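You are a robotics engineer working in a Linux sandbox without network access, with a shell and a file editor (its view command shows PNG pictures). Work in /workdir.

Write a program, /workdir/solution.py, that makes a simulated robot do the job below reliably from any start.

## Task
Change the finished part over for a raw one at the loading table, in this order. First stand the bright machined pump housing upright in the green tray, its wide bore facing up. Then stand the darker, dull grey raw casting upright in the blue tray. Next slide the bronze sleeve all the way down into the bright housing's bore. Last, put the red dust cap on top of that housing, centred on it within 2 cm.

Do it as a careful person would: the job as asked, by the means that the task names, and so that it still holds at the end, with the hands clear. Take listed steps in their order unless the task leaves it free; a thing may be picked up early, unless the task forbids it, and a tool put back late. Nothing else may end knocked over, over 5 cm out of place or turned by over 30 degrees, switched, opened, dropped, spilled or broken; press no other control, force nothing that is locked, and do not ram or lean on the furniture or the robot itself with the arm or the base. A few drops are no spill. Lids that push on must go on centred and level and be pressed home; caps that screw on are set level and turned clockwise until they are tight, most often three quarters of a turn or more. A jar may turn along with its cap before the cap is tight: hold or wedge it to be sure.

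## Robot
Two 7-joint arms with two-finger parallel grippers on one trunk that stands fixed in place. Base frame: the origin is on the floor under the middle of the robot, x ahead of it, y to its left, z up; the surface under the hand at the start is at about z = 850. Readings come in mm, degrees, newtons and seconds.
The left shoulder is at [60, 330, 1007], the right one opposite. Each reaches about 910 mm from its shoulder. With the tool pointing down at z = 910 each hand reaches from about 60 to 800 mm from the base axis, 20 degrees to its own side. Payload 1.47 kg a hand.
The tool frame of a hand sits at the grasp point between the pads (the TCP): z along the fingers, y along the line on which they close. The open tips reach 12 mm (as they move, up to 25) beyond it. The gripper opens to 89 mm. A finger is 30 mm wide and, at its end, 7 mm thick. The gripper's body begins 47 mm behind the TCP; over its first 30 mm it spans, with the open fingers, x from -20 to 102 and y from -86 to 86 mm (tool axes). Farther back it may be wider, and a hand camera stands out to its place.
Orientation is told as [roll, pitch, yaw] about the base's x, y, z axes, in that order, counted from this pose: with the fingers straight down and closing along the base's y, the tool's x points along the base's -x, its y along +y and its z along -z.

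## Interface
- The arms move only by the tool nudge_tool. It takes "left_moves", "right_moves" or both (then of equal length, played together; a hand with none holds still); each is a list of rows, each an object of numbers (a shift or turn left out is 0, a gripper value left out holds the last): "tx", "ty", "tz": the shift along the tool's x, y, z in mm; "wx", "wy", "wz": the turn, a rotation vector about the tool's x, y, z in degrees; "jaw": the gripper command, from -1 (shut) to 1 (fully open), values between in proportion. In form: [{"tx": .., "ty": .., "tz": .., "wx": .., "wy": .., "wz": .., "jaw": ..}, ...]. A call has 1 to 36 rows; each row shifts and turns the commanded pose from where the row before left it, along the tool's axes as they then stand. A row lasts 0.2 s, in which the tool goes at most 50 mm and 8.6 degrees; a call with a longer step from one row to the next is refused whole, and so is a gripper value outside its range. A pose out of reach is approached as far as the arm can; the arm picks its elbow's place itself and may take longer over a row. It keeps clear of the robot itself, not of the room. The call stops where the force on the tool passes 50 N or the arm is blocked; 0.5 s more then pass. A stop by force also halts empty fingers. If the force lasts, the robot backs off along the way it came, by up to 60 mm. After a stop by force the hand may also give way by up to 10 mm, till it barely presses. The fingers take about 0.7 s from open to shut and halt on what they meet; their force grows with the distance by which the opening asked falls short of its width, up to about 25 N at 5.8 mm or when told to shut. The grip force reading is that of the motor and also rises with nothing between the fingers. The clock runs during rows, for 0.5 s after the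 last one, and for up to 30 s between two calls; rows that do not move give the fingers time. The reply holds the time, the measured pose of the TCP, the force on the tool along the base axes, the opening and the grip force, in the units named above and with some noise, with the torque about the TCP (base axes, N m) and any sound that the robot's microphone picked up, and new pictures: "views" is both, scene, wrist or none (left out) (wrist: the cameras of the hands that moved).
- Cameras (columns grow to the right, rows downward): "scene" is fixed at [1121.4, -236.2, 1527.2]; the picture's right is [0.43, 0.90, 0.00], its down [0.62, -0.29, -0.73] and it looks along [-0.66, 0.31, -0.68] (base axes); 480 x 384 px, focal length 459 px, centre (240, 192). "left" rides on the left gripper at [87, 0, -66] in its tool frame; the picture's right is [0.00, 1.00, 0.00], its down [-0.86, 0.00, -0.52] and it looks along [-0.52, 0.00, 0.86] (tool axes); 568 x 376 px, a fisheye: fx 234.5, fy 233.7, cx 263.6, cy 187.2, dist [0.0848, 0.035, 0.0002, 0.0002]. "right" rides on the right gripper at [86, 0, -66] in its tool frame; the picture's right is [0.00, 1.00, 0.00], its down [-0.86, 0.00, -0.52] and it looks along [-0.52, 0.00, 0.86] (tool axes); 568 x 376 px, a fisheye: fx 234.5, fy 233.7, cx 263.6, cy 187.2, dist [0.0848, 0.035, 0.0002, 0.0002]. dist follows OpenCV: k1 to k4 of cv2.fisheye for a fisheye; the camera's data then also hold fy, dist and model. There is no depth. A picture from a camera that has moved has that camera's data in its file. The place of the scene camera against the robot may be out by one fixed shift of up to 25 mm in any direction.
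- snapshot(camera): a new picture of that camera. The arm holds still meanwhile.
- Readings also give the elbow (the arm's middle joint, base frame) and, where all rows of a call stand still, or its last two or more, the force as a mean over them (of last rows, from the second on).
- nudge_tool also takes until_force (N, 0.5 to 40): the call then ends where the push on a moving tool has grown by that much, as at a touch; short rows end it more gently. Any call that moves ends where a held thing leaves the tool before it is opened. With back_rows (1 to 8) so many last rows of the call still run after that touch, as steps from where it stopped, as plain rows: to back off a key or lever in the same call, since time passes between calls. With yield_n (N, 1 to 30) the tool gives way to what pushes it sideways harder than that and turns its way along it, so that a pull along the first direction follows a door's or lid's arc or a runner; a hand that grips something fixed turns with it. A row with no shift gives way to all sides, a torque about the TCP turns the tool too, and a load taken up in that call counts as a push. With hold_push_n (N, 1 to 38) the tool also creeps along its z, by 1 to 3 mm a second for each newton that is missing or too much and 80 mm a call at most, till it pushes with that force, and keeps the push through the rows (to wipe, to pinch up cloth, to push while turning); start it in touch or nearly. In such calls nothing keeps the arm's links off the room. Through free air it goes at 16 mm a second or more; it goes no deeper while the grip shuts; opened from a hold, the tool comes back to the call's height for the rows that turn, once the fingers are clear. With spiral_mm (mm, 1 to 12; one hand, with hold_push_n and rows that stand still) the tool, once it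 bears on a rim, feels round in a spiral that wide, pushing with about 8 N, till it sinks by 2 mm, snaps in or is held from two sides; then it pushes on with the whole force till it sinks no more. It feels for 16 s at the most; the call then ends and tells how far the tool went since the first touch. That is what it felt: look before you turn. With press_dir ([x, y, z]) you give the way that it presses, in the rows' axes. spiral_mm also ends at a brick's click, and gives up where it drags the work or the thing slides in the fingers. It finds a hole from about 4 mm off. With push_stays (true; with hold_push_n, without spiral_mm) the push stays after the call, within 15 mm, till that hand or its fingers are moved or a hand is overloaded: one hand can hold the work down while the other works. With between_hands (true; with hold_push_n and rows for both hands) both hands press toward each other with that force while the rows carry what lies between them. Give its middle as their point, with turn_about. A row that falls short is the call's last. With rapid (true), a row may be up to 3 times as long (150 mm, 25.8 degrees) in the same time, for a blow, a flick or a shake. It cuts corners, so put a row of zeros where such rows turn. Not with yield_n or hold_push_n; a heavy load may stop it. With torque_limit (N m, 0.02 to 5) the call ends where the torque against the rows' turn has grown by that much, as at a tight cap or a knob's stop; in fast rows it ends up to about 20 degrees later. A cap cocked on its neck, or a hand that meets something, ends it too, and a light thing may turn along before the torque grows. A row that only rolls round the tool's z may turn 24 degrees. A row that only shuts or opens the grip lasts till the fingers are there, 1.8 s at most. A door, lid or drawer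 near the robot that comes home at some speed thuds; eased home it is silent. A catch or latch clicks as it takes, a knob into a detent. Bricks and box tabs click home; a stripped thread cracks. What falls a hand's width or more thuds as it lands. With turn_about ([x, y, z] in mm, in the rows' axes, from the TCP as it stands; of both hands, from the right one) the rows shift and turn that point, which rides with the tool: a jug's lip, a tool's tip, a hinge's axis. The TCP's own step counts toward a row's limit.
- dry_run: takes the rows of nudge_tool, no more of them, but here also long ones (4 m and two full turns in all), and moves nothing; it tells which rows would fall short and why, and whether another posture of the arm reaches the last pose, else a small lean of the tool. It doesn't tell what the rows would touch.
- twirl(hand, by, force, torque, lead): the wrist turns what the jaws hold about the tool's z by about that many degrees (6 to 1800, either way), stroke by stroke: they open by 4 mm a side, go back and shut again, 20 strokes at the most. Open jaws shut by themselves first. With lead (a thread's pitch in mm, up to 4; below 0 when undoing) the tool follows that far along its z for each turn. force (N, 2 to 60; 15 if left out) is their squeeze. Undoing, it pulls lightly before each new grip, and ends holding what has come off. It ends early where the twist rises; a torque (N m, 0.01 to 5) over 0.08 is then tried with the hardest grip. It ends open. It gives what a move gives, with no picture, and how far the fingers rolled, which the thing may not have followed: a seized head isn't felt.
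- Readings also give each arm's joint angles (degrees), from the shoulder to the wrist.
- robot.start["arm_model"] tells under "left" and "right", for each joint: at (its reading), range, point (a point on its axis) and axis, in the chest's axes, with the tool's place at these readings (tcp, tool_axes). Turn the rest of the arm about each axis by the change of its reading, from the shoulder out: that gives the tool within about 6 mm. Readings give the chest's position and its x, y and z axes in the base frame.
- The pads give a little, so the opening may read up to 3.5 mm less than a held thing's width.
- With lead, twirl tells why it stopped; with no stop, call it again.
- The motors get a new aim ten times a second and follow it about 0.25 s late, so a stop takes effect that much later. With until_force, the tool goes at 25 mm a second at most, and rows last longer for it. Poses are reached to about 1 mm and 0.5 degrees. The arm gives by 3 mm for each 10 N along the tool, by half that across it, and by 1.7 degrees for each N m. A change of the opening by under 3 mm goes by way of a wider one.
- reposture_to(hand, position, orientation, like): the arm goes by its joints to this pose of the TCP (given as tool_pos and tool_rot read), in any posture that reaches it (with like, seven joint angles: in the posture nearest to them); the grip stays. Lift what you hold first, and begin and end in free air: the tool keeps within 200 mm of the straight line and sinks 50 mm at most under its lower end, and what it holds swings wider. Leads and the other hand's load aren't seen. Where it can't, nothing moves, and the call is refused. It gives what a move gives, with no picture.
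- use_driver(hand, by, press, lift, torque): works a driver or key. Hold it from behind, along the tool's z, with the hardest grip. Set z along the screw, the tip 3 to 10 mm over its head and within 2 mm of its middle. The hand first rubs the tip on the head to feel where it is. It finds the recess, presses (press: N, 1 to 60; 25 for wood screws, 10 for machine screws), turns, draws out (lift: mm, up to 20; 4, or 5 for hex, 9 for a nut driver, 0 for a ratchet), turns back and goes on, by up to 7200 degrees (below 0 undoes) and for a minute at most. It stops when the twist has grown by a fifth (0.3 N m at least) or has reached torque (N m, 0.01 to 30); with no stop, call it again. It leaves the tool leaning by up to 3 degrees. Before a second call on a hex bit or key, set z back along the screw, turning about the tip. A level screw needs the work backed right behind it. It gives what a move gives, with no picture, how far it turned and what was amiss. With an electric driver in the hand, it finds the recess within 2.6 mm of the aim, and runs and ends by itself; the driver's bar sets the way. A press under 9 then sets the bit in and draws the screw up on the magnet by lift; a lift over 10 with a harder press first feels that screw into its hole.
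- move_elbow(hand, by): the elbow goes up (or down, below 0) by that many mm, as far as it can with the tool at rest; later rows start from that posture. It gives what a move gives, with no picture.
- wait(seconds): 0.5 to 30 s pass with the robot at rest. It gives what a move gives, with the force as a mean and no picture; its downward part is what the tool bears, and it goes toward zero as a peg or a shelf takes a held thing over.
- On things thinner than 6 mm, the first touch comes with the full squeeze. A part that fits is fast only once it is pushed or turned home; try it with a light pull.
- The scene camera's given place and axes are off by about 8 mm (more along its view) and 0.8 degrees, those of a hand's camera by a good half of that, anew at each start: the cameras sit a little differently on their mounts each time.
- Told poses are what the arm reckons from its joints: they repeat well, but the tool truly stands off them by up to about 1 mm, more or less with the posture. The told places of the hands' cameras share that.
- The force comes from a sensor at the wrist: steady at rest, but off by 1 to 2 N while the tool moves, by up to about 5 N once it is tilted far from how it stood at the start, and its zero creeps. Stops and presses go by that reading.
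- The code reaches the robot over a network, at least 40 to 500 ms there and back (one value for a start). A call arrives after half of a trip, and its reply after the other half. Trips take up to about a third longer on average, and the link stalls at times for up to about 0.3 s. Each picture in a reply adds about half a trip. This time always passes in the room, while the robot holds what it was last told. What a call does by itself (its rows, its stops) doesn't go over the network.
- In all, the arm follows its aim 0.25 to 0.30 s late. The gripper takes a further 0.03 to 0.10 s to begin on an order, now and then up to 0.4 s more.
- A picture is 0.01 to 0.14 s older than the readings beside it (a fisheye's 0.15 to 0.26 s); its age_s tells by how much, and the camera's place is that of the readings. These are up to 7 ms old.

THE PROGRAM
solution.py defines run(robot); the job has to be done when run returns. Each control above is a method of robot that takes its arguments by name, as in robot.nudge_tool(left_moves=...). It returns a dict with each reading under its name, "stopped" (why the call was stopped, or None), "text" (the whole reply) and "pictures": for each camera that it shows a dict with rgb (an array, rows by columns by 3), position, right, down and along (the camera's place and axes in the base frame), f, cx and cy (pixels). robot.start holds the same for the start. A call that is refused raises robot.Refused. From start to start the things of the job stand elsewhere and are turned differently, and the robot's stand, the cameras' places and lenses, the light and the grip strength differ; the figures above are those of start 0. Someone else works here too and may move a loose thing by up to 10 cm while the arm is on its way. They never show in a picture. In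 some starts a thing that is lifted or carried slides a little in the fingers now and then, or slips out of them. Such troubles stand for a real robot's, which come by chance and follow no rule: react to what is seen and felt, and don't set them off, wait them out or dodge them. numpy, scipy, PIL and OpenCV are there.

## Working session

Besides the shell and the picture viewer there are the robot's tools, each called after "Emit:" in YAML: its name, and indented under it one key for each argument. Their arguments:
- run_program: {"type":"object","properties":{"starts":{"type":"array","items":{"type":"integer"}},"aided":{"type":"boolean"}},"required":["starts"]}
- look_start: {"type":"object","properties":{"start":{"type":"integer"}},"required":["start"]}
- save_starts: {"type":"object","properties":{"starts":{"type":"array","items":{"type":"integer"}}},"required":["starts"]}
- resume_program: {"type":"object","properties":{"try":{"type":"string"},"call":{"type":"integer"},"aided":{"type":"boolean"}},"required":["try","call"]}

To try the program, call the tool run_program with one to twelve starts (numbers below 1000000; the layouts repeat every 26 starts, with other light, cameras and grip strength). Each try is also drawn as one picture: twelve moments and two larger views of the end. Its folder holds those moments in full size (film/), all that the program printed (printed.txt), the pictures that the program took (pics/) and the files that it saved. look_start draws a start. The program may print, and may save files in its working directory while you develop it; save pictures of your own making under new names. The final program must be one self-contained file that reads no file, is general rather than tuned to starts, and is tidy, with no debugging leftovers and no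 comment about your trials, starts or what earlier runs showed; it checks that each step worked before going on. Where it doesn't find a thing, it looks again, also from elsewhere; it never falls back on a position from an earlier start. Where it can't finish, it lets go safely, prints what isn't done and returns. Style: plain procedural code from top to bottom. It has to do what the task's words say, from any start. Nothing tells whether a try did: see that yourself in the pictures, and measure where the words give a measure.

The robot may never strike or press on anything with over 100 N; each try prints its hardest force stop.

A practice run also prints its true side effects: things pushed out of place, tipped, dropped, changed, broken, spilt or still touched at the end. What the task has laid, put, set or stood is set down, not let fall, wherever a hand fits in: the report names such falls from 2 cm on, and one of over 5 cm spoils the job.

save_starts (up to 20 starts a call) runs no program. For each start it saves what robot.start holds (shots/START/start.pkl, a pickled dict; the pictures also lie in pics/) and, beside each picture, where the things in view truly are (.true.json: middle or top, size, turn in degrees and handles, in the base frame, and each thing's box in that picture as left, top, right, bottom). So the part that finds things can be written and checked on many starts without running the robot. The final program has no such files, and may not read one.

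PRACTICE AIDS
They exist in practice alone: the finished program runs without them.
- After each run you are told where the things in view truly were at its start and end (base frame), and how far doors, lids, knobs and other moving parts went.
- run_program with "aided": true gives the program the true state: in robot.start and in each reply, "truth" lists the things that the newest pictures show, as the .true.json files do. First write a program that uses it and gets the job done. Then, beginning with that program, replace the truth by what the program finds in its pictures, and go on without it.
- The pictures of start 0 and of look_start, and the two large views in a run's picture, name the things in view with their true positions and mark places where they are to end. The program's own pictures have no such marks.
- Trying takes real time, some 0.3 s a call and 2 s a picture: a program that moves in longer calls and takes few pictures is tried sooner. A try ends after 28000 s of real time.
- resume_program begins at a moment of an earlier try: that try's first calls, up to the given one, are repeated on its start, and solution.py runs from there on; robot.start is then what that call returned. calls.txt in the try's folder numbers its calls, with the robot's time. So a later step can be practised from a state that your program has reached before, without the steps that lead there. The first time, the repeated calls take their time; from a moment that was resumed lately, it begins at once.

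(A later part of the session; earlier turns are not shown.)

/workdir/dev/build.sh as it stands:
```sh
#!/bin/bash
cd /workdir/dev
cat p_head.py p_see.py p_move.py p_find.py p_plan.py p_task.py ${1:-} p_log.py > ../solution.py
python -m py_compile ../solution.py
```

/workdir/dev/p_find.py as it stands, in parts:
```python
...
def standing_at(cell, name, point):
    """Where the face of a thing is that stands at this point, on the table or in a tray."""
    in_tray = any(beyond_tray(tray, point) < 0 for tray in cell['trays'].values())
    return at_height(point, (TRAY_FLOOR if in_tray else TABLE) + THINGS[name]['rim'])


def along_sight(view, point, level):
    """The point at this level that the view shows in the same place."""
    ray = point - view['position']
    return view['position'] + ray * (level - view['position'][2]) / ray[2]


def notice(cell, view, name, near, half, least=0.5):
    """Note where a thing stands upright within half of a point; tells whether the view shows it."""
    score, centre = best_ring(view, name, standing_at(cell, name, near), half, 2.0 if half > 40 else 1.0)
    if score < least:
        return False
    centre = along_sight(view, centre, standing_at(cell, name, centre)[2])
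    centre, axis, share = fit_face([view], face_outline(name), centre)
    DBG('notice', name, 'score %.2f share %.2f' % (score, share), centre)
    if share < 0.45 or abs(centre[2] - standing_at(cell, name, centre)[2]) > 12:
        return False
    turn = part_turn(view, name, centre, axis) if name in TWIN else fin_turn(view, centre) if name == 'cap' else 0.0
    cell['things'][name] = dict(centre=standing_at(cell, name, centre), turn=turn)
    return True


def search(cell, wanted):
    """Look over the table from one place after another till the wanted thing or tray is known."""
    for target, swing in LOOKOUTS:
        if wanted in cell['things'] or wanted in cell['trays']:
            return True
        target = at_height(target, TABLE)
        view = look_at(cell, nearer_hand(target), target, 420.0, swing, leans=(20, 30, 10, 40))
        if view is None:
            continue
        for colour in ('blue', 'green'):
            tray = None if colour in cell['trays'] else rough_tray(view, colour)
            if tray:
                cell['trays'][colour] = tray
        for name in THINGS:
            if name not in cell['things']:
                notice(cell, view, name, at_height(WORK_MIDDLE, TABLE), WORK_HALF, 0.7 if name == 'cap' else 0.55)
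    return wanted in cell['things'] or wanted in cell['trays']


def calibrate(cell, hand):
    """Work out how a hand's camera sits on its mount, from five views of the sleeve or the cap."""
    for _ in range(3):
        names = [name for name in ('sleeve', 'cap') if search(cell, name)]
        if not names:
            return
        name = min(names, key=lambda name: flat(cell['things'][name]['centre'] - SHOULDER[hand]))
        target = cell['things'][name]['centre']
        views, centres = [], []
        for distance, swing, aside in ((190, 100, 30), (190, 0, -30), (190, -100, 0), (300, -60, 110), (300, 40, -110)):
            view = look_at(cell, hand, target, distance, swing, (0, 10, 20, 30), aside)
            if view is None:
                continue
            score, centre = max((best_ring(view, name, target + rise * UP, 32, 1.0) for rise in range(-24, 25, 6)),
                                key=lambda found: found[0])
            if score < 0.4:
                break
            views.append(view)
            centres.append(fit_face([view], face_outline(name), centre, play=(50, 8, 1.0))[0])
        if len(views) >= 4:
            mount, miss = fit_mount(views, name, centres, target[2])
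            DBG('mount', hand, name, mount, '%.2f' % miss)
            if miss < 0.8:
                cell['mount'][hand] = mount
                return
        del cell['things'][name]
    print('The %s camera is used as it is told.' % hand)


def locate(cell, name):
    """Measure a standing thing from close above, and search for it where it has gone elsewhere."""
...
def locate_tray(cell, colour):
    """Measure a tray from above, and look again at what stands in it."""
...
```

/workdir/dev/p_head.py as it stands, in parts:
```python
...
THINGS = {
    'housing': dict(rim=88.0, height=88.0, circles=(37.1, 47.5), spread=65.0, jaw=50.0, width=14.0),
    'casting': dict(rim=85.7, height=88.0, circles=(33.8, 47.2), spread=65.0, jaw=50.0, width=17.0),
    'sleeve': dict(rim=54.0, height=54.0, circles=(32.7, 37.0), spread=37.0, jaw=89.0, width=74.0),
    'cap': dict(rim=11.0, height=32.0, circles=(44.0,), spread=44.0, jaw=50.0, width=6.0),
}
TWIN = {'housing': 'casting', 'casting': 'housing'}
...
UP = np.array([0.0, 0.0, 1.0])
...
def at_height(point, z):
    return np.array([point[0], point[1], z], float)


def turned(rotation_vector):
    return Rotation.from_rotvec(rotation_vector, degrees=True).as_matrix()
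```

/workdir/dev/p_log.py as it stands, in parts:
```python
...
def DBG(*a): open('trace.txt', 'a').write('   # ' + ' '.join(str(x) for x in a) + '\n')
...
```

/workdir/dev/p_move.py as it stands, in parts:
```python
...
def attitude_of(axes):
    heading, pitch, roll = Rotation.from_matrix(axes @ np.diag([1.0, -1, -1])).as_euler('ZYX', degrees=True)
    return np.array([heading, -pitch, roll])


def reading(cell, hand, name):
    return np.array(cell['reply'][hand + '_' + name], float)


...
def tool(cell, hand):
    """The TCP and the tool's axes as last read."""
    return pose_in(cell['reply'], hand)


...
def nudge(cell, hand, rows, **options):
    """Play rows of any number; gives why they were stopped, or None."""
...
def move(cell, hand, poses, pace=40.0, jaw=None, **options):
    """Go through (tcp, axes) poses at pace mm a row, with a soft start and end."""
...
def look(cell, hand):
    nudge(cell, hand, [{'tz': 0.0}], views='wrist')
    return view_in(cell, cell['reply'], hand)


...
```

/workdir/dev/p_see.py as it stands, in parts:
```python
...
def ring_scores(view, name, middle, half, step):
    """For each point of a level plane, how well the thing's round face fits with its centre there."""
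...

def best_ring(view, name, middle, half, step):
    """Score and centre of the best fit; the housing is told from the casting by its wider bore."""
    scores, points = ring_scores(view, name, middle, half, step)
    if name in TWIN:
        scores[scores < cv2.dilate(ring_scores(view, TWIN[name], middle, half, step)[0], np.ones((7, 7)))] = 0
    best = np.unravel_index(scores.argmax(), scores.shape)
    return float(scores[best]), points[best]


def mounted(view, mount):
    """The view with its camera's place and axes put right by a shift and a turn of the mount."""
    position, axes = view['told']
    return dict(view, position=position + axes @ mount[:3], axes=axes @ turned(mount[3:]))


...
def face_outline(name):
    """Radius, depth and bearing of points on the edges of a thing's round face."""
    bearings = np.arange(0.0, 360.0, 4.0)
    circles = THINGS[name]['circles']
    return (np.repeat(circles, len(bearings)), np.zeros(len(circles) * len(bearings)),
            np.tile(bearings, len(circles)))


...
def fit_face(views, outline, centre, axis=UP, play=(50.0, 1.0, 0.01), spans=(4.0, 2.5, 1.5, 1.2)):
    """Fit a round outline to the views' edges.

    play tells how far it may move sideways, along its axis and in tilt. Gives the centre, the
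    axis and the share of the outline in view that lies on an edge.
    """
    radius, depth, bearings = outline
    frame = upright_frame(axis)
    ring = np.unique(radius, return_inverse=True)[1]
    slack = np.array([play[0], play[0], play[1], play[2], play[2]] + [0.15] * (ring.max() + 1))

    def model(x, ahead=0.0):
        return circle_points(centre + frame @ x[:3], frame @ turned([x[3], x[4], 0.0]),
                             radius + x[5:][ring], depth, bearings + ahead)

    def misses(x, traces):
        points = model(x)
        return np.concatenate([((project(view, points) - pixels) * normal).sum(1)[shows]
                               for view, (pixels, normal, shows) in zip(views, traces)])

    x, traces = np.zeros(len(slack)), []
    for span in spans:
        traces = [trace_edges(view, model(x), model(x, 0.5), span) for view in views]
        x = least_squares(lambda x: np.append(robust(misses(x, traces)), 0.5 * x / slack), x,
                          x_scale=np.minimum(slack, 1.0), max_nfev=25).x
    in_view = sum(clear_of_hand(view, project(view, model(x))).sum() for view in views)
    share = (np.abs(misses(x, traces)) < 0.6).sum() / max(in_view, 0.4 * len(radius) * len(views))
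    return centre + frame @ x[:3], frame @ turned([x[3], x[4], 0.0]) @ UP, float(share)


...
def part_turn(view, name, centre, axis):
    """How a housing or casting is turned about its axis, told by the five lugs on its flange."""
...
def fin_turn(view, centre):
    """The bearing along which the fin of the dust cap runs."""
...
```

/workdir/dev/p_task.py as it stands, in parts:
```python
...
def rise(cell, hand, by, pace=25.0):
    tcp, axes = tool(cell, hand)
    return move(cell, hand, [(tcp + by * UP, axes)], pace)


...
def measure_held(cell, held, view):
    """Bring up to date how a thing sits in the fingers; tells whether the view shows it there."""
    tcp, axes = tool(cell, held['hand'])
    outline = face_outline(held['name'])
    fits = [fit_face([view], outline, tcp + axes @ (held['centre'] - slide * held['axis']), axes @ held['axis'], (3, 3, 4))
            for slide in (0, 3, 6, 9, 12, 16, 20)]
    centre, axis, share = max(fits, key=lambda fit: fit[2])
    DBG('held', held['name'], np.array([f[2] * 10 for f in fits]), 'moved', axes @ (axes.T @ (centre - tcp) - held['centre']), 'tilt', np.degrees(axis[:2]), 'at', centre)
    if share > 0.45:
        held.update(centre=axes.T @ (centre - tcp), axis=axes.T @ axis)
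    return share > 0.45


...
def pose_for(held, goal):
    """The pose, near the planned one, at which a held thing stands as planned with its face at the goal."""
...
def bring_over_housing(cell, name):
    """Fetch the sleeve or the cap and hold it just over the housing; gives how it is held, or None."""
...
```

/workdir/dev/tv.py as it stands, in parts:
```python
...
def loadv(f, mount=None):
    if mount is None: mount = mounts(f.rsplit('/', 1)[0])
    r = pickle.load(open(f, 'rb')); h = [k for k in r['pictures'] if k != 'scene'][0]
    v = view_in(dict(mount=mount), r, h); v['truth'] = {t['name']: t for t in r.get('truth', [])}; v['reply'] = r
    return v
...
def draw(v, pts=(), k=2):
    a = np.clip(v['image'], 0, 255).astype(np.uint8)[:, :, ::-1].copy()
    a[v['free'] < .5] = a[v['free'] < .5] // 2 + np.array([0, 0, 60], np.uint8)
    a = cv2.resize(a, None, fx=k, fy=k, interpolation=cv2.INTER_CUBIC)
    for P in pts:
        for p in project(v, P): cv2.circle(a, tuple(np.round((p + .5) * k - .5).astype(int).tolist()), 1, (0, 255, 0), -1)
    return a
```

View /workdir/dev/a.png

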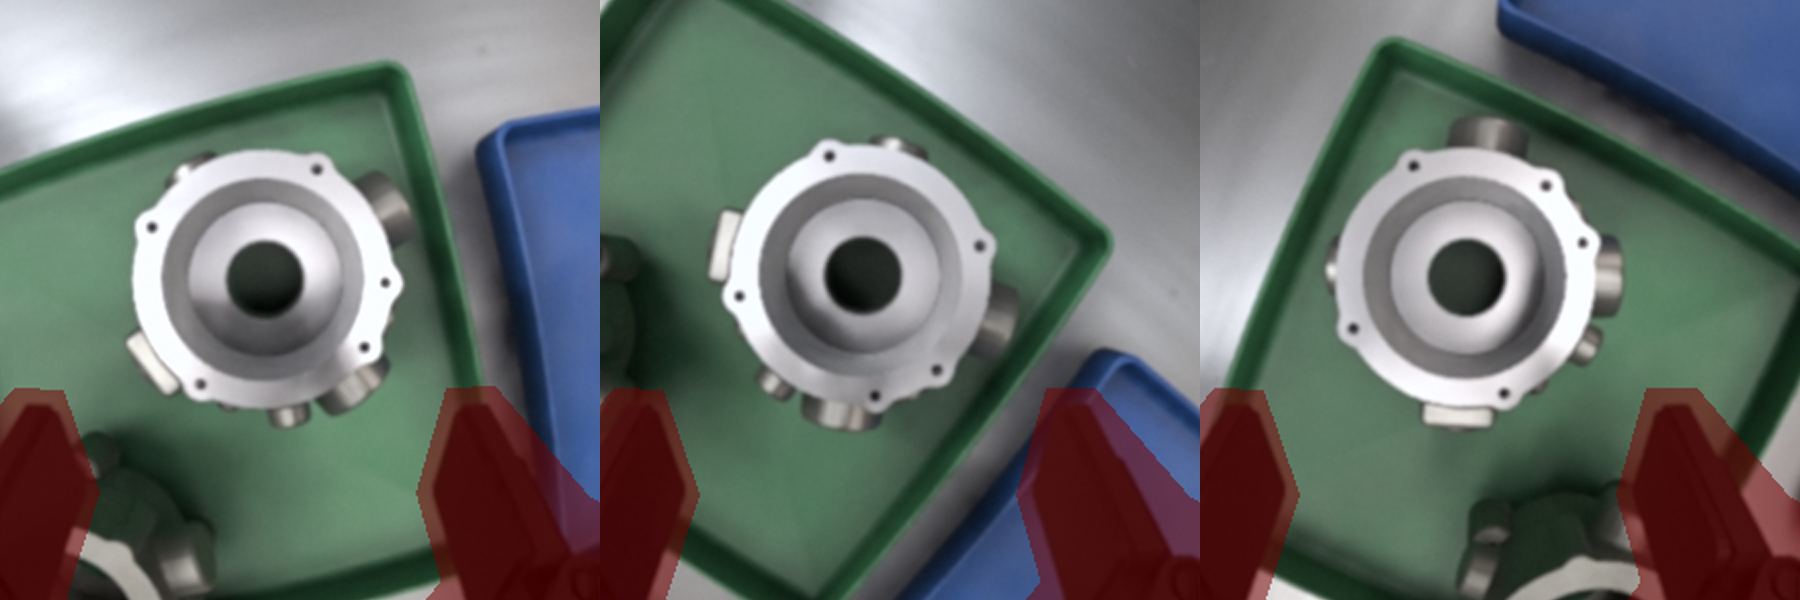

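```bash
cd /workdir/dev; python - <<'E'
s=open('p_head.py').read()
s=s.replace("'casting': dict(rim=85.7, height=88.0, circles=(33.8, 47.2)","'casting': dict(rim=88.0, height=88.0, circles=(33.9, 47.4)").replace("'cap': dict(rim=11.0,","'cap': dict(rim=13.7,")
open('p_head.py','w').write(s)
s=open('p_see.py').read()
a=s.index("def best_ring"); b=s.index("def mounted")
s=s[:a]+'''def best_rings(view, name, middle, half, step):
    """The three best fits of a thing's face that lie apart, each as (score, centre)."""
    scores, points = ring_scores(view, name, middle, half, step)
    found = []
    for _ in range(3):
        best = np.unravel_index(scores.argmax(), scores.shape)
        found.append((float(scores[best]), points[best]))
        scores[np.linalg.norm(points - points[best], axis=-1) < 30] = 0
    return found


'''+s[b:]
s=s.replace('''Gives the centre, the
    axis and the share of the outline in view that lies on an edge.''','''Gives the centre, the
    axis, the circles' radii and the share of the outline in view that lies on an edge.''')
s=s.replace("    return centre + frame @ x[:3], frame @ turned([x[3], x[4], 0.0]) @ UP, float(share)","    return dict(centre=centre + frame @ x[:3], axis=frame @ turned([x[3], x[4], 0.0]) @ UP,\n                radii=np.unique(radius) + x[5:], share=float(share))")
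open('p_see.py','w').write(s)
s=open('p_find.py').read()
a=s.index("def notice"); b=s.index("def search")
s=s[:a]+'''def part_with(radii):
    """The housing is told from the casting by its bore, which machining has made wider."""
    return min(TWIN, key=lambda name: abs(np.divide(*THINGS[name]['circles']) - np.divide(*radii)))


def notice(cell, view, name, near, half, least=0.5):
    """Note where a thing stands upright within half of a point; tells whether the view shows it."""
    for score, centre in best_rings(view, name, standing_at(cell, name, near), half, 2.0 if half > 40 else 1.0):
        if score < least:
            break
        face = fit_face([view], face_outline(name), along_sight(view, centre, standing_at(cell, name, centre)[2]))
        centre = standing_at(cell, name, face['centre'])
        DBG('notice', name, 'score %.2f share %.2f' % (score, face['share']), face['centre'], face['radii'])
        if face['share'] < 0.45 or abs(face['centre'][2] - centre[2]) > 12:
            continue
        if name not in TWIN:
            cell['things'][name] = dict(centre=centre, turn=fin_turn(view, face['centre']) if name == 'cap' else 0.0)
            return True
        if part_with(face['radii']) == name:
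            cell['things'][name] = dict(centre=centre, turn=part_turn(view, name, face['centre'], UP))
            return True
    return False


'''+s[b:]
s=s.replace("max((best_ring(view, name, target + rise * UP, 32, 1.0) for","max((best_rings(view, name, target + rise * UP, 32, 1.0)[0] for")
s=s.replace("play=(50, 8, 1.0))[0])","play=(50, 8, 1.0))['centre'])")
open('p_find.py','w').write(s)
s=open('p_task.py').read()
s=s.replace('''    centre, axis, share = max(fits, key=lambda fit: fit[2])
''','''    face = max(fits, key=lambda fit: fit['share'])
    centre, axis, share = face['centre'], face['axis'], face['share']
''').replace("f[2] * 10","f['share'] * 10")
open('p_task.py','w').write(s)
E
cat > x_probe.py <<'E'


def run(robot):
    cell = dict(robot=robot, reply=robot.start, mount={}, things={}, trays={})
    calibrate(cell, 'right')
    locate_tray(cell, 'blue'); locate(cell, 'housing')
    held = bring_over_housing(cell, 'sleeve')
    hand, bore = held['hand'], cell['things']['housing']['centre']
    tcp, axes = pose_for(held, bore + 54 * UP)
    print(hand, tcp, attitude_of(axes))
    move(cell, hand, [(tcp + 14 * UP, axes)])
    move(cell, hand, [(tcp + 3 * UP, axes)]); look(cell, hand)
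    G = sorted([(x, y) for x in np.arange(-2, 2.1, 0.66) for y in np.arange(-2, 2.1, 0.66)], key=lambda p: np.hypot(*p))
    for k, (x, y) in enumerate(G):
        move(cell, hand, [(tcp + [x, y, 3], axes)])
        p0 = tool(cell, hand)[0] - tcp
        st = move(cell, hand, [(tcp + [x, y, -5], axes)], pace=0.8, until_force=3.0)
        p = tool(cell, hand)[0] - tcp
        DBG('probe %.1f %.1f' % (x, y), p0, p, attitude_of(tool(cell, hand)[1]), bool(st), reading(cell, hand, 'contact_force'))
        if k % 8 == 0: look(cell, hand)
        rise(cell, hand, 3 - p[2], 3.0)
E
./build.sh x_probe.py
```

```text
(no output)
```

Emit:
run_program:
  starts: [0]
  aided: true

```text
start 0: the program ran to its end; ended at 325 s after 185 calls; force stops 0; side effects: sleeve is still touched; picture: runs/009_start0/film.png
truly, at the start (base frame, mm): machined pump housing middle [544.0, -71.0, 898.0], turned -90.0 degrees; green parts tray top [630.0, 225.0, 854.0], turned -90.0 degrees; raw casting middle [557.0, 294.0, 898.0], turned -90.0 degrees; blue parts tray top [587.0, -110.0, 854.0], turned -90.0 degrees; bronze sleeve middle [381.0, -125.0, 877.0], turned 87.0 degrees; No 1 housing's bore top [547.0, -70.0, 888.0], turned -96.0 degrees; dust cap middle [376.0, 195.0, 866.0], turned -178.0 degrees; sponge middle [430.0, 400.0, 866.0]; parts tray middle [587.0, -110.0, 867.0], turned -90.0 degrees; parts tray middle [630.0, 225.0, 867.0], turned -90.0 degrees; left table drawer middle [482.0, 190.0, 726.0], slid to 0.0 (shut 0.0, open 320.0)
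truly, at the end (base frame, mm): machined pump housing middle [544.0, -71.0, 898.0], turned -90.0 degrees; green parts tray top [630.0, 225.0, 854.0], turned -90.0 degrees; raw casting middle [557.0, 294.0, 898.0], turned -90.0 degrees; blue parts tray top [587.0, -110.0, 854.0], turned -90.0 degrees; bronze sleeve middle [547.0, -72.0, 972.0], turned -18.0 degrees; dust cap middle [376.0, 195.0, 866.0], turned -178.0 degrees; parts tray middle [587.0, -110.0, 867.0], turned -90.0 degrees; chip brush middle [450.0, 550.0, 859.0], turned -90.0 degrees; sponge middle [430.0, 400.0, 866.0]; parts tray middle [630.0, 225.0, 867.0], turned -90.0 degrees; hex key middle [650.0, -385.0, 852.0], turned -78.0 degrees; left table drawer middle [482.0, 190.0, 726.0], slid to 0.0 (shut 0.0, open 320.0)
truly, parts that move: left table drawer slides from 0 (shut) to 320 (open) mm: 0 at the start, 0 to 0 on the way, 0 at the end; right table drawer slides from 0 (shut) to 320 (open) mm: 0 at the start, 0 to 0 on the way, 0 at the end
right [548.9 -69.5 997.1] [35. -0.  0.]
```

```bash
cd /workdir/runs/009_start0; grep -E "#|TRUE (bronze|mach)" trace.txt | cut -c1-200 | sed 's/   # //'
```

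```text
      TRUE machined pump housing ([544.0, -71.0, 898.0], -90.0, 0)
      TRUE bronze sleeve ([381.0, -125.0, 877.0], 87.0, 0)
notice housing score 0.76 share 0.81 [552.7 -74.3 943.2] [37.1 47.7]
notice casting score 0.75 share 0.82 [565.6 295.5 943.2] [34.  47.5]
notice sleeve score 0.86 share 0.54 [ 385.2 -129.3  903.1] [32.5 36.9]
notice cap score 0.91 share 0.94 [380.5 194.  863.7] [44.]
mount right sleeve [-6.1 -0.7  3.  -0.5 -0.1  0.1] 0.28
tray blue (array([ 588.4, -109.5,  854. ]), 179.9)
notice housing score 0.70 share 0.76 [547.9 -69.6 942. ] [37.  47.6]
notice casting score 0.63 share 0.41 [547.9 -69.8 942.7] [33.9 47.5]
notice housing score 0.73 share 0.86 [548.  -70.2 942.4] [37.1 47.5]
notice sleeve score 0.76 share 0.88 [ 382.  -124.5  904.6] [32.5 37.3]
plan sleeve right cost 9 [ 382.  -124.5  904.3] [140.  -0.   0.] [548.  -70.2 996. ] [35. -0.  0.]
notice sleeve score 0.88 share 0.77 [ 381.7 -124.3  904. ] [32.4 37.2]
      TRUE bronze sleeve ([381.0, -125.0, 891.0], 87.0, 0)
held sleeve [7.8 3.2 2.3 1.7 1.9 0.4 0.5] moved [-0.2  0.2  0.5] tilt [-0.1 -0.1] at [ 381.2 -123.7  919.1]
      TRUE bronze sleeve ([490.0, -111.0, 982.0], -18.0, 0)
held sleeve [6.3 3.2 3.4 1.6 1.4 0.7 0.6] moved [-1.  -0.6 -1.2] tilt [-0.3 -0.5] at [ 490.5 -110.5 1009. ]
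notice housing score 0.62 share 0.84 [548.5 -69.8 942.2] [37.2 47.5]
      TRUE bronze sleeve ([549.0, -70.0, 971.0], -18.0, 1)
probe -0.0 -0.0 [-0.4 -0.6  2.3] [0.5 0.4 0.1] [35.1 -0.1  0.1] True [ 0.  -0.2 -4.5]
      TRUE bronze sleeve ([549.0, -69.0, 969.0], -18.0, 1)
probe -0.0 0.6 [0.  0.6 2.9] [0.  0.4 0. ] [34.7 -0.1  0.1] True [-0.2  0.  -4.7]
probe 0.6 -0.0 [0.3 0.2 3.1] [0.5 0.3 0. ] [35.1 -0.1  0.1] True [-0.2  0.2 -4.4]
probe -0.7 -0.0 [-0.9 -0.4  2.9] [-1.  -0.3 -0.2] [35.1 -0.2  0.1] True [-0.1  0.  -5. ]
probe -0.0 -0.7 [-0.1 -0.7  2.8] [-0.4 -0.4  0. ] [35.1 -0.1  0.1] True [-0.3  0.1 -4.7]
probe 0.6 0.6 [-0.2  0.7  2.9] [0.9 0.7 0. ] [35.1 -0.1  0.1] True [-0.6 -0.1 -4.8]
probe -0.7 0.6 [-0.7  1.   3.1] [-1.1  0.3  0.1] [34.6  0.1 -0.3] True [ 0.   0.1 -4.8]
probe 0.6 -0.7 [ 0.6 -0.1  3.1] [ 0.8 -0.1 -0.1] [35.1 -0.2  0.1] True [-0.5  0.  -4.7]
probe -0.7 -0.7 [-0.9 -0.9  2.5] [-0.4 -0.5 -0.2] [35.1  0.1 -0.3] True [-0.4  0.  -4.8]
      TRUE bronze sleeve ([549.0, -70.0, 969.0], -18.0, 1)
probe -0.0 1.3 [-0.4  1.5  2.7] [-0.1  1.2 -0.1] [35.1  0.2  0.5] True [-0.6  0.4 -4.8]
probe 1.3 -0.0 [1.  0.2 2.8] [ 1.   0.1 -0.1] [35.1 -0.1 -0.1] True [-0.4 -0.5 -4.8]
probe -1.3 -0.0 [-1.5 -0.   2.8] [-1.7 -0.3 -0.1] [34.6  0.3  0.2] True [ 0.   0.1 -4.5]
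probe -0.0 -1.3 [-0.4 -0.7  3.9] [ 0.7 -1.4  0.2] [35.1 -0.2 -0.1] True [-0.7 -0.6 -5.2]
probe 0.6 1.3 [0.5 1.1 2.7] [ 0.7  1.1 -0.1] [35.1 -0.   0.6] True [-0.6  0.1 -5.3]
probe 1.3 0.6 [0.7 0.9 3.1] [0.9 0.6 0.2] [34.6 -0.2  0. ] True [-0.2 -0.1 -4.8]
probe -0.7 1.3 [-0.7  1.9  3. ] [-0.7  1.6  0.2] [35.1 -0.   0. ] True [ 0.2  0.  -5.3]
probe 1.3 -0.7 [ 0.6 -1.2  3.3] [ 0.9 -1.2 -0.1] [35.1 -0.   0.1] True [-0.3  0.1 -5.2]
      TRUE bronze sleeve ([550.0, -71.0, 969.0], -18.0, 1)
probe -1.3 0.6 [-1.3  0.6  2.7] [-1.1  0.7  0.3] [34.8 -0.1 -0.2] True [-0.1  0.1 -4.8]
probe 0.6 -1.3 [ 0.3 -1.   2.4] [ 0.3 -1.1 -0.3] [34.9 -0.1 -0.2] True [-0.3  0.  -4.8]
probe -1.3 -0.7 [-1.1 -0.2  3.1] [-1.5 -0.3  0. ] [34.9 -0.   0.1] True [-0.1 -0.3 -3.5]
probe -0.7 -1.3 [ 0.2 -1.5  4.1] [-1.  -1.  -0.2] [34.9 -0.1 -0. ] True [-0.3  0.6 -5.2]
probe 1.3 1.3 [0.5 1.1 3. ] [1.  1.4 0. ] [34.9 -0.1  0.1] True [-0.1  0.3 -4.7]
probe -1.3 1.3 [-1.4  1.5  3.1] [-0.9  1.7  0.3] [34.9 -0.1  0.1] True [-0.2  0.3 -4.8]
probe 1.3 -1.3 [ 0.2 -1.3  2.6] [ 0.9 -1.6 -0.1] [34.9 -0.1  0.1] True [-0.2  0.4 -4.8]
probe -1.3 -1.3 [-1.2 -0.7  2.4] [-0.8 -1.  -0.2] [34.9 -0.   0.1] True [-0.1 -0.1 -5.4]
      TRUE bronze sleeve ([548.0, -71.0, 969.0], -18.0, 0)
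probe -0.0 2.0 [0.2 1.8 3.1] [0.4 1.8 0.2] [34.9 -0.1  0.1] True [ 0.5  0.4 -4.9]
probe 2.0 -0.0 [1.  0.1 3. ] [2.3 0.2 0. ] [35.   0.1  0.1] True [-0.4 -0.1 -5.4]
probe -2.0 -0.0 [-2.6  0.2  2.8] [-2.   0.1  0.5] [35.  -0.3 -0.2] True [-0.3  0.2 -4.9]
probe -0.0 -2.0 [-0.5 -2.1  3.2] [-0.5 -1.7  0. ] [35.  -0.   0.1] True [-0.1  0.1 -5.1]
probe 0.6 2.0 [0.8 2.5 2.5] [0.5 2.2 0.4] [35.   0.1 -0.2] True [ 0.  -0.2 -4.4]
probe 2.0 0.6 [1.6 0.5 2.7] [2.  0.8 0.2] [35.  -0.2  0.2] True [-0.1  0.1 -5.1]
probe -0.7 2.0 [-1.3  2.   2.8] [-0.9  1.6  0.3] [35.1 -0.  -0.1] True [-0.5  0.4 -5. ]
probe 2.0 -0.7 [ 1.8 -0.8  2.6] [ 2.  -0.5  0.1] [35.1 -0.2  0.3] True [-0.4  0.3 -5.3]
      TRUE bronze sleeve ([551.0, -70.0, 969.0], -18.0, 0)
probe -2.0 0.6 [-2.8  0.4  2. ] [-2.1  0.6  0.3] [35.1 -0.  -0.1] True [-0.3  0.1 -5.2]
probe 0.6 -2.0 [ 0.9 -2.2  3.2] [ 0.7 -1.5  0. ] [35.1  0.4  0.1] True [-0.2  0.  -4.9]
probe -2.0 -0.7 [-1.6 -1.   3.4] [-2.  -0.7 -0.1] [35.1 -0.2  0.1] True [-0.3  0.  -5.2]
probe -0.7 -2.0 [-0.8 -2.   3.5] [-1.  -2.   0.2] [35.1 -0.2  0.1] True [-0.5  0.3 -5.2]
probe 1.3 2.0 [1.  2.1 2.8] [1.2 1.7 0.3] [35.  -0.2  0.2] True [-0.1 -0.2 -4.9]
probe 2.0 1.3 [2.1 1.1 3.2] [1.6 1.  0.1] [35.1  0.5  0. ] True [ 0.2 -0.1 -5.1]
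probe -1.3 2.0 [-1.5  2.2  3.2] [-1.   2.   0.3] [34.8  0.2 -0.1] True [-0.1  0.1 -4.9]
probe 2.0 -1.3 [ 2.2 -2.   2.6] [ 1.4 -1.5  0.2] [35.3  0.1 -0.1] True [-0.3  0.  -5.3]
      TRUE bronze sleeve ([550.0, -71.0, 969.0], -18.0, 1)
probe -2.0 1.3 [-2.2  1.2  2.8] [-2.3  1.8  0.2] [34.8  0.1 -0.1] True [-0.3  0.4 -4.8]
probe 1.3 -2.0 [ 1.8 -1.9  2.6] [ 2.1 -2.1  0.1] [35.1 -0.   0.2] True [-0.7 -0.5 -3.6]
probe -2.0 -1.3 [-2.5 -0.8  2.3] [-1.6 -1.5  0. ] [34.6  0.2 -0.2] True [ 0.3  0.6 -5.5]
probe -1.3 -2.0 [-1.6 -1.6  2.8] [-1.  -1.4  0.1] [35.1  0.1 -0.2] True [-0.1  0.1 -5.7]
probe 2.0 2.0 [1.8 1.8 3.5] [2.  1.7 0.1] [35.1 -0.2  0.3] True [ 0.   0.3 -5.1]
probe -2.0 2.0 [-2.4  2.3  3.4] [-2.   2.3  0.4] [35.1 -0.  -0.1] True [-0.3  0.1 -5.4]
probe 2.0 -2.0 [ 1.9 -2.1  2.7] [ 2.1 -2.1  0.2] [35.1  0.4  0.1] True [-0.1  0.1 -3.5]
probe -2.0 -2.0 [-2.  -1.5  3. ] [-1.8 -1.8  0. ] [35.1 -0.1 -0.2] True [ 0.6  0.  -5.3]
      TRUE bronze sleeve ([547.0, -72.0, 969.0], -18.0, 1)
```

```bash
cd /workdir/dev; cat > x_tilt.py <<'E'


def in_tool(cell, hand, vector):
    return [float(c) for c in tool(cell, hand)[1].T @ vector]


def run(robot):
    cell = dict(robot=robot, reply=robot.start, mount={}, things={}, trays={})
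    calibrate(cell, 'right')
    locate_tray(cell, 'blue'); locate(cell, 'housing')
    held = bring_over_housing(cell, 'sleeve')
    hand, bore = held['hand'], cell['things']['housing']['centre']
    tcp, axes = pose_for(held, bore + 54 * UP)
    print(hand, tcp, attitude_of(axes))
    move(cell, hand, [(tcp + 14 * UP, axes)])
    u = axes[:, 1]; w = np.cross(UP, u)
    def log(tag):
        p, a = tool(cell, hand)
        DBG(tag, 'tcp(u,w,z)', np.array([u, w, UP]) @ (p - tcp), 'att', attitude_of(a) - attitude_of(axes), 'F', np.array([u, w, UP]) @ reading(cell, hand, 'contact_force'), 'M', 10 * np.array([u, w, UP]) @ reading(cell, hand, 'moment'))
    for ew, tilt in ((0, 6), (2, 6), (-2, 6), (0, 4)):
        DBG('=== trial', ew, tilt)
        edge = bore + 37 * u
        spin = turned(tilt * w)
        t2 = edge + spin @ (tcp - edge) - 4 * u + ew * w
        move(cell, hand, [(t2 + 3 * UP, spin @ axes)], pace=5); log('above')
        move(cell, hand, [(t2 - 9 * UP, spin @ axes)], pace=0.8, until_force=3.0); log('dipped')
        p, a = tool(cell, hand)
        move(cell, hand, [(p + 9 * u, a)], pace=0.5, until_force=2.5); log('wall')
        look(cell, hand)
        n = 12
        back = tool(cell, hand)[1].T @ (-tilt / n * w)
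        pivot = tool(cell, hand)[1].T @ (spin @ (edge - tcp) + 4 * UP)
        rows = [dict(zip(('wx', 'wy', 'wz'), map(float, back))) for _ in range(n)]
        for r in rows[:2]: r['ty'] = 0.3
        nudge(cell, hand, rows + [{'tz': 0.0}] * 3, hold_push_n=4.0, turn_about=list(map(float, pivot))); log('straight')
        look(cell, hand)
        if tool(cell, hand)[0][2] - tcp[2] > -30:
            nudge(cell, hand, [{'tz': 0.0}] * 10, hold_push_n=6.0, yield_n=1.5); log('push')
            look(cell, hand)
        p, a = tool(cell, hand)
        move(cell, hand, [(at_height(p, tcp[2] + 10), a)], pace=3); log('out')
        look(cell, hand)
E
./build.sh x_tilt.py
```

```text
(no output)
```

Emit:
run_program:
  starts: [0]
  aided: true

```text
start 0: the program ran to its end; ended at 163 s after 73 calls; force stops 0; side effects: sleeve is still touched; picture: runs/010_start0/film.png
truly, at the start (base frame, mm): machined pump housing middle [544.0, -71.0, 898.0], turned -90.0 degrees; green parts tray top [630.0, 225.0, 854.0], turned -90.0 degrees; raw casting middle [557.0, 294.0, 898.0], turned -90.0 degrees; blue parts tray top [587.0, -110.0, 854.0], turned -90.0 degrees; bronze sleeve middle [381.0, -125.0, 877.0], turned 87.0 degrees; No 1 housing's bore top [547.0, -70.0, 888.0], turned -96.0 degrees; dust cap middle [376.0, 195.0, 866.0], turned -178.0 degrees; sponge middle [430.0, 400.0, 866.0]; parts tray middle [587.0, -110.0, 867.0], turned -90.0 degrees; parts tray middle [630.0, 225.0, 867.0], turned -90.0 degrees; left table drawer middle [482.0, 190.0, 726.0], slid to 0.0 (shut 0.0, open 320.0)
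truly, at the end (base frame, mm): machined pump housing middle [545.0, -71.0, 898.0], turned -90.0 degrees; green parts tray top [630.0, 225.0, 854.0], turned -90.0 degrees; raw casting middle [557.0, 294.0, 898.0], turned -90.0 degrees; blue parts tray top [587.0, -110.0, 854.0], turned -90.0 degrees; bronze sleeve middle [548.0, -69.0, 977.0], turned -18.0 degrees; dust cap middle [376.0, 195.0, 866.0], turned -178.0 degrees; parts tray middle [587.0, -110.0, 867.0], turned -90.0 degrees; chip brush middle [450.0, 550.0, 859.0], turned -90.0 degrees; sponge middle [430.0, 400.0, 866.0]; parts tray middle [630.0, 225.0, 867.0], turned -90.0 degrees; hex key middle [650.0, -385.0, 852.0], turned -78.0 degrees; left table drawer middle [482.0, 190.0, 726.0], slid to 0.0 (shut 0.0, open 320.0)
truly, parts that move: left table drawer slides from 0 (shut) to 320 (open) mm: 0 at the start, 0 to 0 on the way, 0 at the end; right table drawer slides from 0 (shut) to 320 (open) mm: 0 at the start, 0 to 0 on the way, 0 at the end
right [549.4 -68.9 997.4] [35. -0.  0.]
```

```bash
cd /workdir/runs/010_start0; grep -E "#|TRUE (bronze|mach)" trace.txt | cut -c1-200 | sed 's/   # //' | tail -n +14
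```

```text
notice sleeve score 0.88 share 0.80 [ 381.8 -124.4  904.2] [32.4 37.3]
      TRUE bronze sleeve ([381.0, -125.0, 891.0], 87.0, 0)
held sleeve [8.  4.8 3.2 1.3 1.2 0.4 0.5] moved [-1.2 -0.2  0.6] tilt [0.1 0.2] at [ 381.1 -124.7  919.2]
      TRUE bronze sleeve ([490.0, -110.0, 982.0], -18.0, 1)
held sleeve [6.2 5.2 3.1 1.7 1.6 0.6 0.7] moved [-1.3 -0.8 -1.5] tilt [-0.2 -0.5] at [ 489.8 -110.3 1008.1]
notice housing score 0.62 share 0.84 [548.3 -69.7 942.2] [37.1 47.5]
=== trial 0 6
above tcp(u,w,z) [ 2.  -0.7  7.1] att [0.  0.2 6.1] F [-0.1 -0.3 -5.5] M [ 0.5 -0.3  0. ]
dipped tcp(u,w,z) [ 2.2 -0.6  0.7] att [0.  0.1 6.1] F [-0.4 -0.4 -5.1] M [ 0.5 -0.6  0. ]
wall tcp(u,w,z) [ 4.7 -1.3  0.7] att [-0.1  0.2  6.1] F [-0.3 -0.3 -5.3] M [ 0.5 -0.6  0.1]
      TRUE bronze sleeve ([549.0, -72.0, 970.0], -18.0, 6)
straight tcp(u,w,z) [-0.3 -0.9 -0.1] att [0.1 0.1 0.2] F [ 0.5 -0.7 -0.6] M [0.  1.2 0.3]
      TRUE bronze sleeve ([548.0, -69.0, 969.0], -18.0, 0)
push tcp(u,w,z) [-0.2 -0.9 -0.1] att [0.1 0.1 0.3] F [ 0.7 -0.6  1.8] M [0.9 1.6 0.3]
out tcp(u,w,z) [-1.  -1.   6.9] att [0.1 0.  0. ] F [-0.3 -0.  -5.6] M [ 0.1 -0.4  0. ]
      TRUE bronze sleeve ([548.0, -69.0, 977.0], -18.0, 0)
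=== trial 2 6
above tcp(u,w,z) [2.5 1.9 7.6] att [-0.2  0.2  6. ] F [-0.3 -0.  -5.5] M [ 0.2 -0.5  0. ]
dipped tcp(u,w,z) [2.  1.9 2.1] att [-0.3  0.2  5.9] F [-0.5 -0.5 -3.3] M [ 0.7 -1.   0. ]
wall tcp(u,w,z) [3.4 1.3 2.6] att [0.2 0.  6.3] F [-1.2 -0.9 -4.1] M [ 0.4 -0.8  0. ]
      TRUE bronze sleeve ([550.0, -69.0, 972.0], -18.0, 6)
straight tcp(u,w,z) [-2.2  1.7 -0.2] att [-0.2 -0.1  0.4] F [-2.8 -2.6 -1.2] M [-0.2 -0.5 -0.3]
      TRUE machined pump housing ([545.0, -71.0, 898.0], -90.0, 0)
      TRUE bronze sleeve ([549.0, -66.0, 969.0], -18.0, 0)
push tcp(u,w,z) [-2.1  1.7 -0.2] att [-0.1  0.   0.4] F [-0.7  0.1  0.3] M [ 0.7 -0.1  0.1]
out tcp(u,w,z) [-2.1  1.   8.2] att [-0.1  0.   0.4] F [-0.3 -0.2 -5.6] M [ 0.4 -0.3  0. ]
      TRUE bronze sleeve ([549.0, -67.0, 977.0], -18.0, 0)
=== trial -2 6
above tcp(u,w,z) [ 2.2 -2.   6.5] att [0.3 0.2 5.9] F [-0.1 -0.4 -5.3] M [ 0.7 -0.5 -0.1]
dipped tcp(u,w,z) [ 2.5 -1.4 -0.8] att [0.3 0.2 5.9] F [-0.4 -0.1 -4.9] M [ 1.  -1.   0.1]
wall tcp(u,w,z) [ 3.6 -1.4 -0.8] att [-0.2 -0.3  6.1] F [-0.4 -0.7 -3.8] M [ 0.6 -0.4  0.1]
      TRUE bronze sleeve ([548.0, -71.0, 968.0], -18.0, 6)
straight tcp(u,w,z) [-1.7 -1.9 -0.2] att [ 0.1 -0.3  0.2] F [-0.6 -0.3 -2.5] M [0.8 0.4 0. ]
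      TRUE bronze sleeve ([546.0, -69.0, 969.0], -18.0, 0)
push tcp(u,w,z) [-1.6 -1.9 -0.2] att [ 0.1 -0.2  0.3] F [ 0.3 -0.2  0.2] M [0.8 1.5 0.2]
out tcp(u,w,z) [-2.4 -1.6  7.7] att [ 0.1 -0.3  0. ] F [-0.6 -0.5 -5.8] M [ 0.7 -0.9  0.1]
      TRUE bronze sleeve ([546.0, -68.0, 977.0], -18.0, 0)
=== trial 0 4
above tcp(u,w,z) [-0.2 -0.   5.9] att [-0.3  0.4  3.9] F [-0.5 -0.3 -5.3] M [ 0.6 -0.7  0.2]
dipped tcp(u,w,z) [ 1.2 -0.5  0.5] att [0.2 0.1 4.3] F [-0.3 -0.6 -4. ] M [ 0.5 -0.3  0.1]
wall tcp(u,w,z) [ 1.9 -1.2  0.3] att [0.2 0.1 4.4] F [-1.4 -0.6 -3.7] M [ 0.7 -0.4  0.3]
      TRUE bronze sleeve ([548.0, -70.0, 969.0], -18.0, 4)
straight tcp(u,w,z) [-1.8 -0.2 -0.2] att [ 0.3 -0.1  0.3] F [-0.5 -0.2 -0.1] M [1.2 1.4 0.1]
      TRUE bronze sleeve ([547.0, -68.0, 969.0], -18.0, 0)
push tcp(u,w,z) [-1.8 -0.2 -0.2] att [ 0.3 -0.1  0.2] F [-0.3 -0.  -0.2] M [0.9 0.6 0. ]
out tcp(u,w,z) [-1.3 -0.4  7.7] att [ 0.3 -0.1  0. ] F [-0.1  0.1 -5.6] M [ 0.1 -0.1  0. ]
      TRUE bronze sleeve ([548.0, -69.0, 977.0], -18.0, 0)
```

```bash
cd /workdir/dev; ls ../runs/009_start0/*.pkl | tr '\n' ' '; python - <<'E'
from tv import *
F=sorted(glob.glob('../runs/009_start0/v*.pkl'))
ims=[]
for f in (F[-10],F[-9],F[-7],F[-1]):
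    v=loadv(f); v['free'][:]=1
    ims.append(draw(v,[],3)[150:900,400:1200])
cv2.imwrite('a.png',np.vstack([np.hstack(ims[:2]),np.hstack(ims[2:])]))
E
```

```text
../runs/009_start0/mount.pkl ../runs/009_start0/v003.pkl ../runs/009_start0/v005.pkl ../runs/009_start0/v007.pkl ../runs/009_start0/v009.pkl ../runs/009_start0/v011.pkl ../runs/009_start0/v013.pkl ../runs/009_start0/v015.pkl ../runs/009_start0/v017.pkl ../runs/009_start0/v019.pkl ../runs/009_start0/v021.pkl ../runs/009_start0/v025.pkl ../runs/009_start0/v027.pkl ../runs/009_start0/v028.pkl ../runs/009_start0/v031.pkl ../runs/009_start0/v034.pkl ../runs/009_start0/v059.pkl ../runs/009_start0/v084.pkl ../runs/009_start0/v109.pkl ../runs/009_start0/v134.pkl ../runs/009_start0/v159.pkl ../runs/009_start0/v184.pkl 
```

View /workdir/dev/a.png

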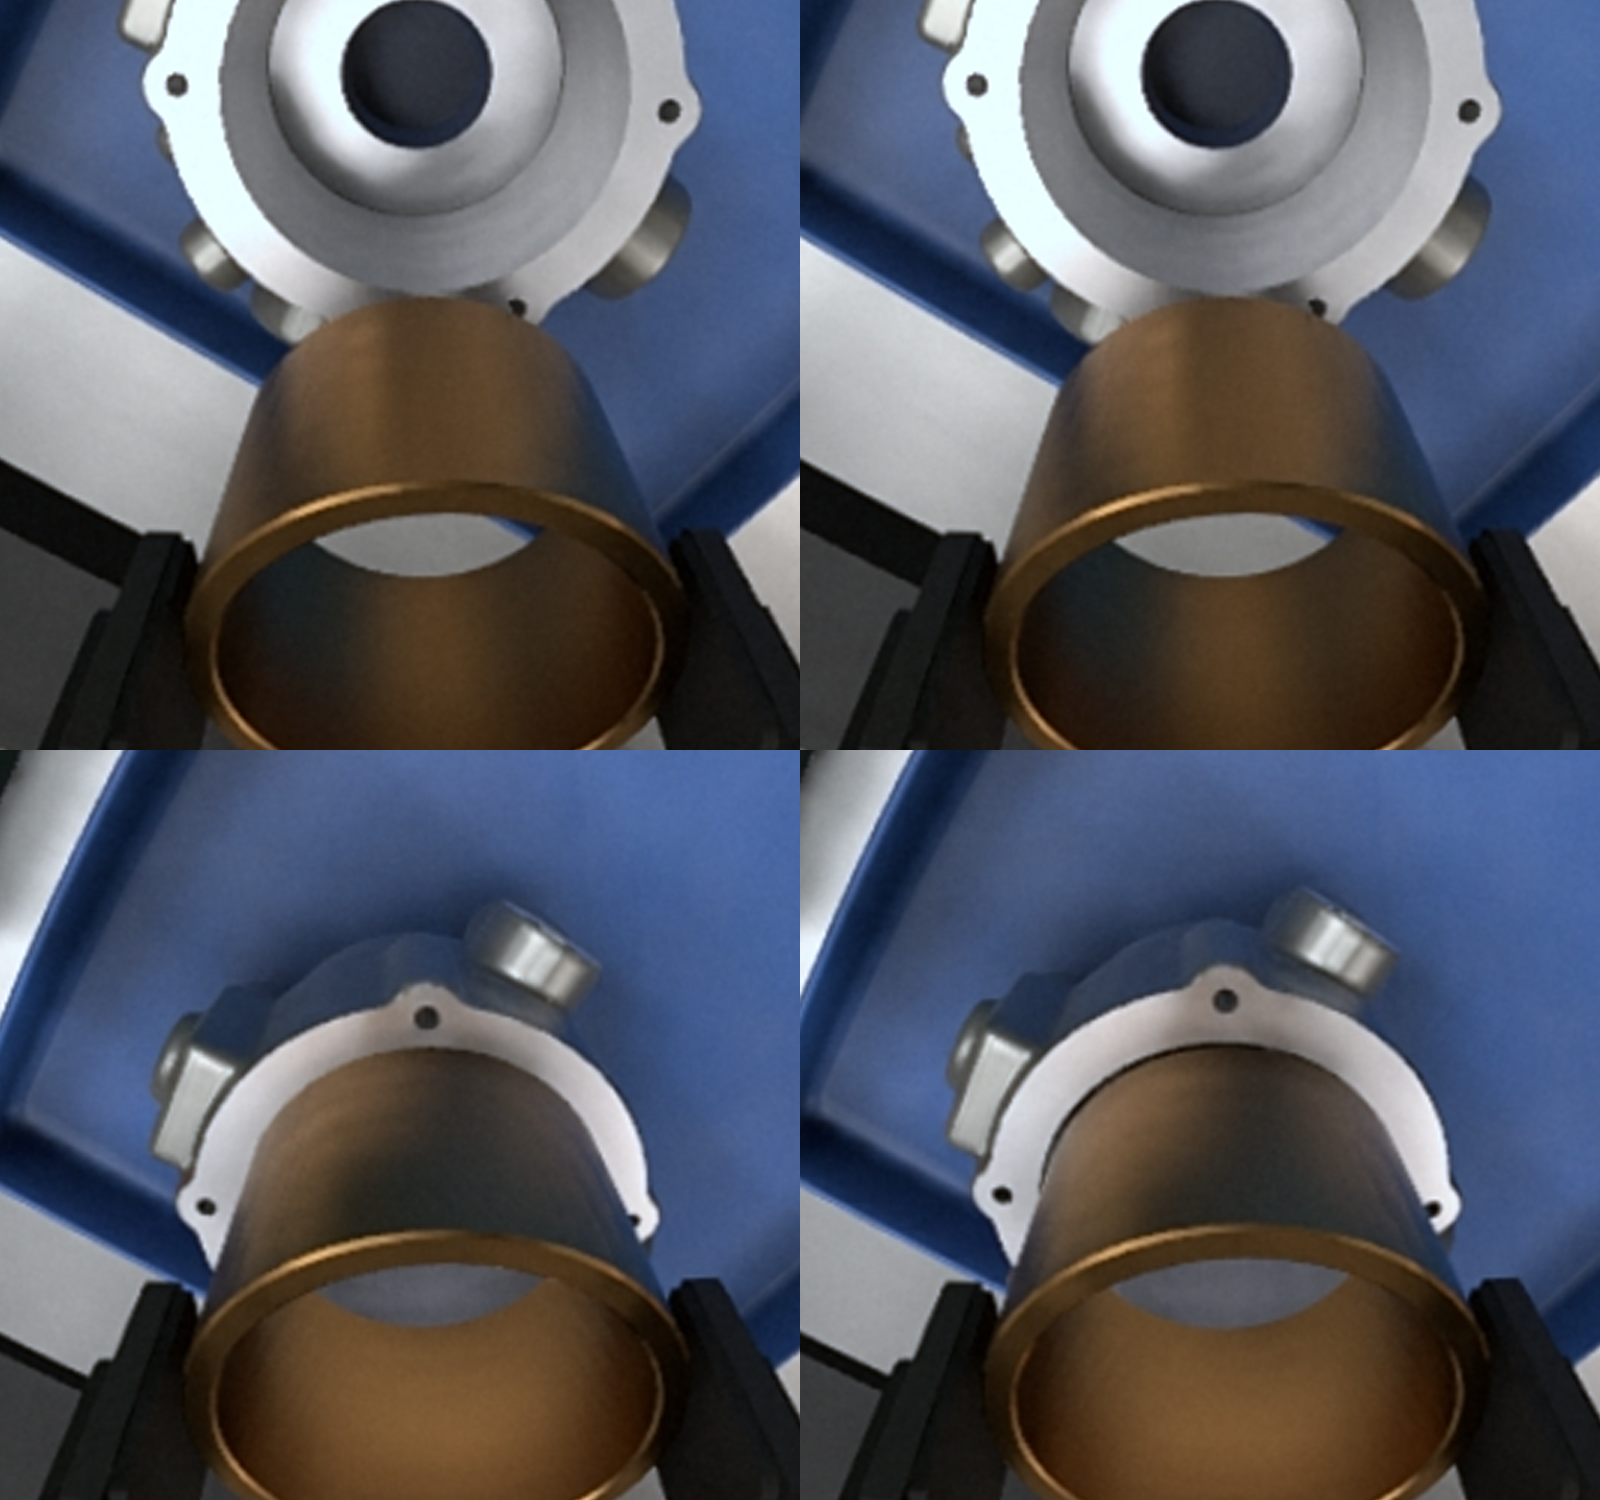

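```bash
cd /workdir/dev; cat > x_tilt.py <<'E'


def measure_held(cell, held, view): return True


def run(robot):
    cell = dict(robot=robot, reply=robot.start, mount={}, things={}, trays={})
    calibrate(cell, 'right')
    locate_tray(cell, 'blue'); locate(cell, 'housing')
    held = bring_over_housing(cell, 'sleeve')
    DBG('in hand', held['centre'])
    held['centre'][1] = 0
    hand = held['hand']
    for eu, ew, tilt in ((0, 0, 8), (0, 2, 8), (0, -2, 8), (-2, 0, 8), (2, 1, 8), (0, 0, 5), (0, 2, 5)):
        DBG('=== trial', eu, ew, tilt)
        tcp, axes = pose_for(held, cell['things']['housing']['centre'] + 54 * UP)
        move(cell, hand, [(tcp + 14 * UP - 70 * axes[:, 0], axes)])
        notice(cell, look(cell, hand), 'housing', cell['things']['housing']['centre'], 30.0, 0.2)
        bore = cell['things']['housing']['centre']
        tcp, axes = pose_for(held, bore + 54 * UP)
        u = axes[:, 1]; w = np.cross(UP, u)
        def log(tag):
            p, a = tool(cell, hand)
            DBG(tag, 'tcp(u,w,z)', np.array([u, w, UP]) @ (p - tcp), 'att', attitude_of(a) - attitude_of(axes), 'F', np.array([u, w, UP]) @ reading(cell, hand, 'contact_force'), 'M', 10 * np.array([u, w, UP]) @ reading(cell, hand, 'moment'), cell['reply']['stopped'] and cell['reply']['stopped'][:60])
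        edge = bore + 37 * u
        spin = turned(tilt * w)
        t2 = edge + spin @ (tcp - edge) + (eu - 5) * u + ew * w
        move(cell, hand, [(t2 + 10 * UP, spin @ axes), (t2 + 2 * UP, spin @ axes)], pace=15)
        move(cell, hand, [(t2 - 9 * UP, spin @ axes)], pace=1.0, until_force=2.5); log('dipped')
        a = tool(cell, hand)[1]
        step = dict(zip(('tx', 'ty', 'tz'), map(float, a.T @ (0.7 * u))))
        nudge(cell, hand, [step] * 12 + [{'tz': 0.0}] * 2, hold_push_n=3.0); log('wall')
        look(cell, hand)
        n = 16
        pivot = tool(cell, hand)[1].T @ (spin @ (edge - tcp) + 5 * UP)
        rows = [dict(zip(('wx', 'wy', 'wz', 'ty'), map(float, [*(a.T @ (-tilt / n * w)), 0.08]))) for _ in range(n)]
        nudge(cell, hand, rows + [{'tz': 0.0}] * 3, hold_push_n=4.0, turn_about=list(map(float, pivot))); log('straight')
        look(cell, hand)
        if tool(cell, hand)[0][2] - tcp[2] > -30:
            nudge(cell, hand, [{'tz': 0.0}] * 15, hold_push_n=7.0, yield_n=1.5); log('push')
            look(cell, hand)
        p, a = tool(cell, hand)
        move(cell, hand, [(at_height(p, tcp[2] + 12), a)], pace=3, yield_n=1.5); log('out')
        look(cell, hand)
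E
./build.sh x_tilt.py
```

```text
(no output)
```

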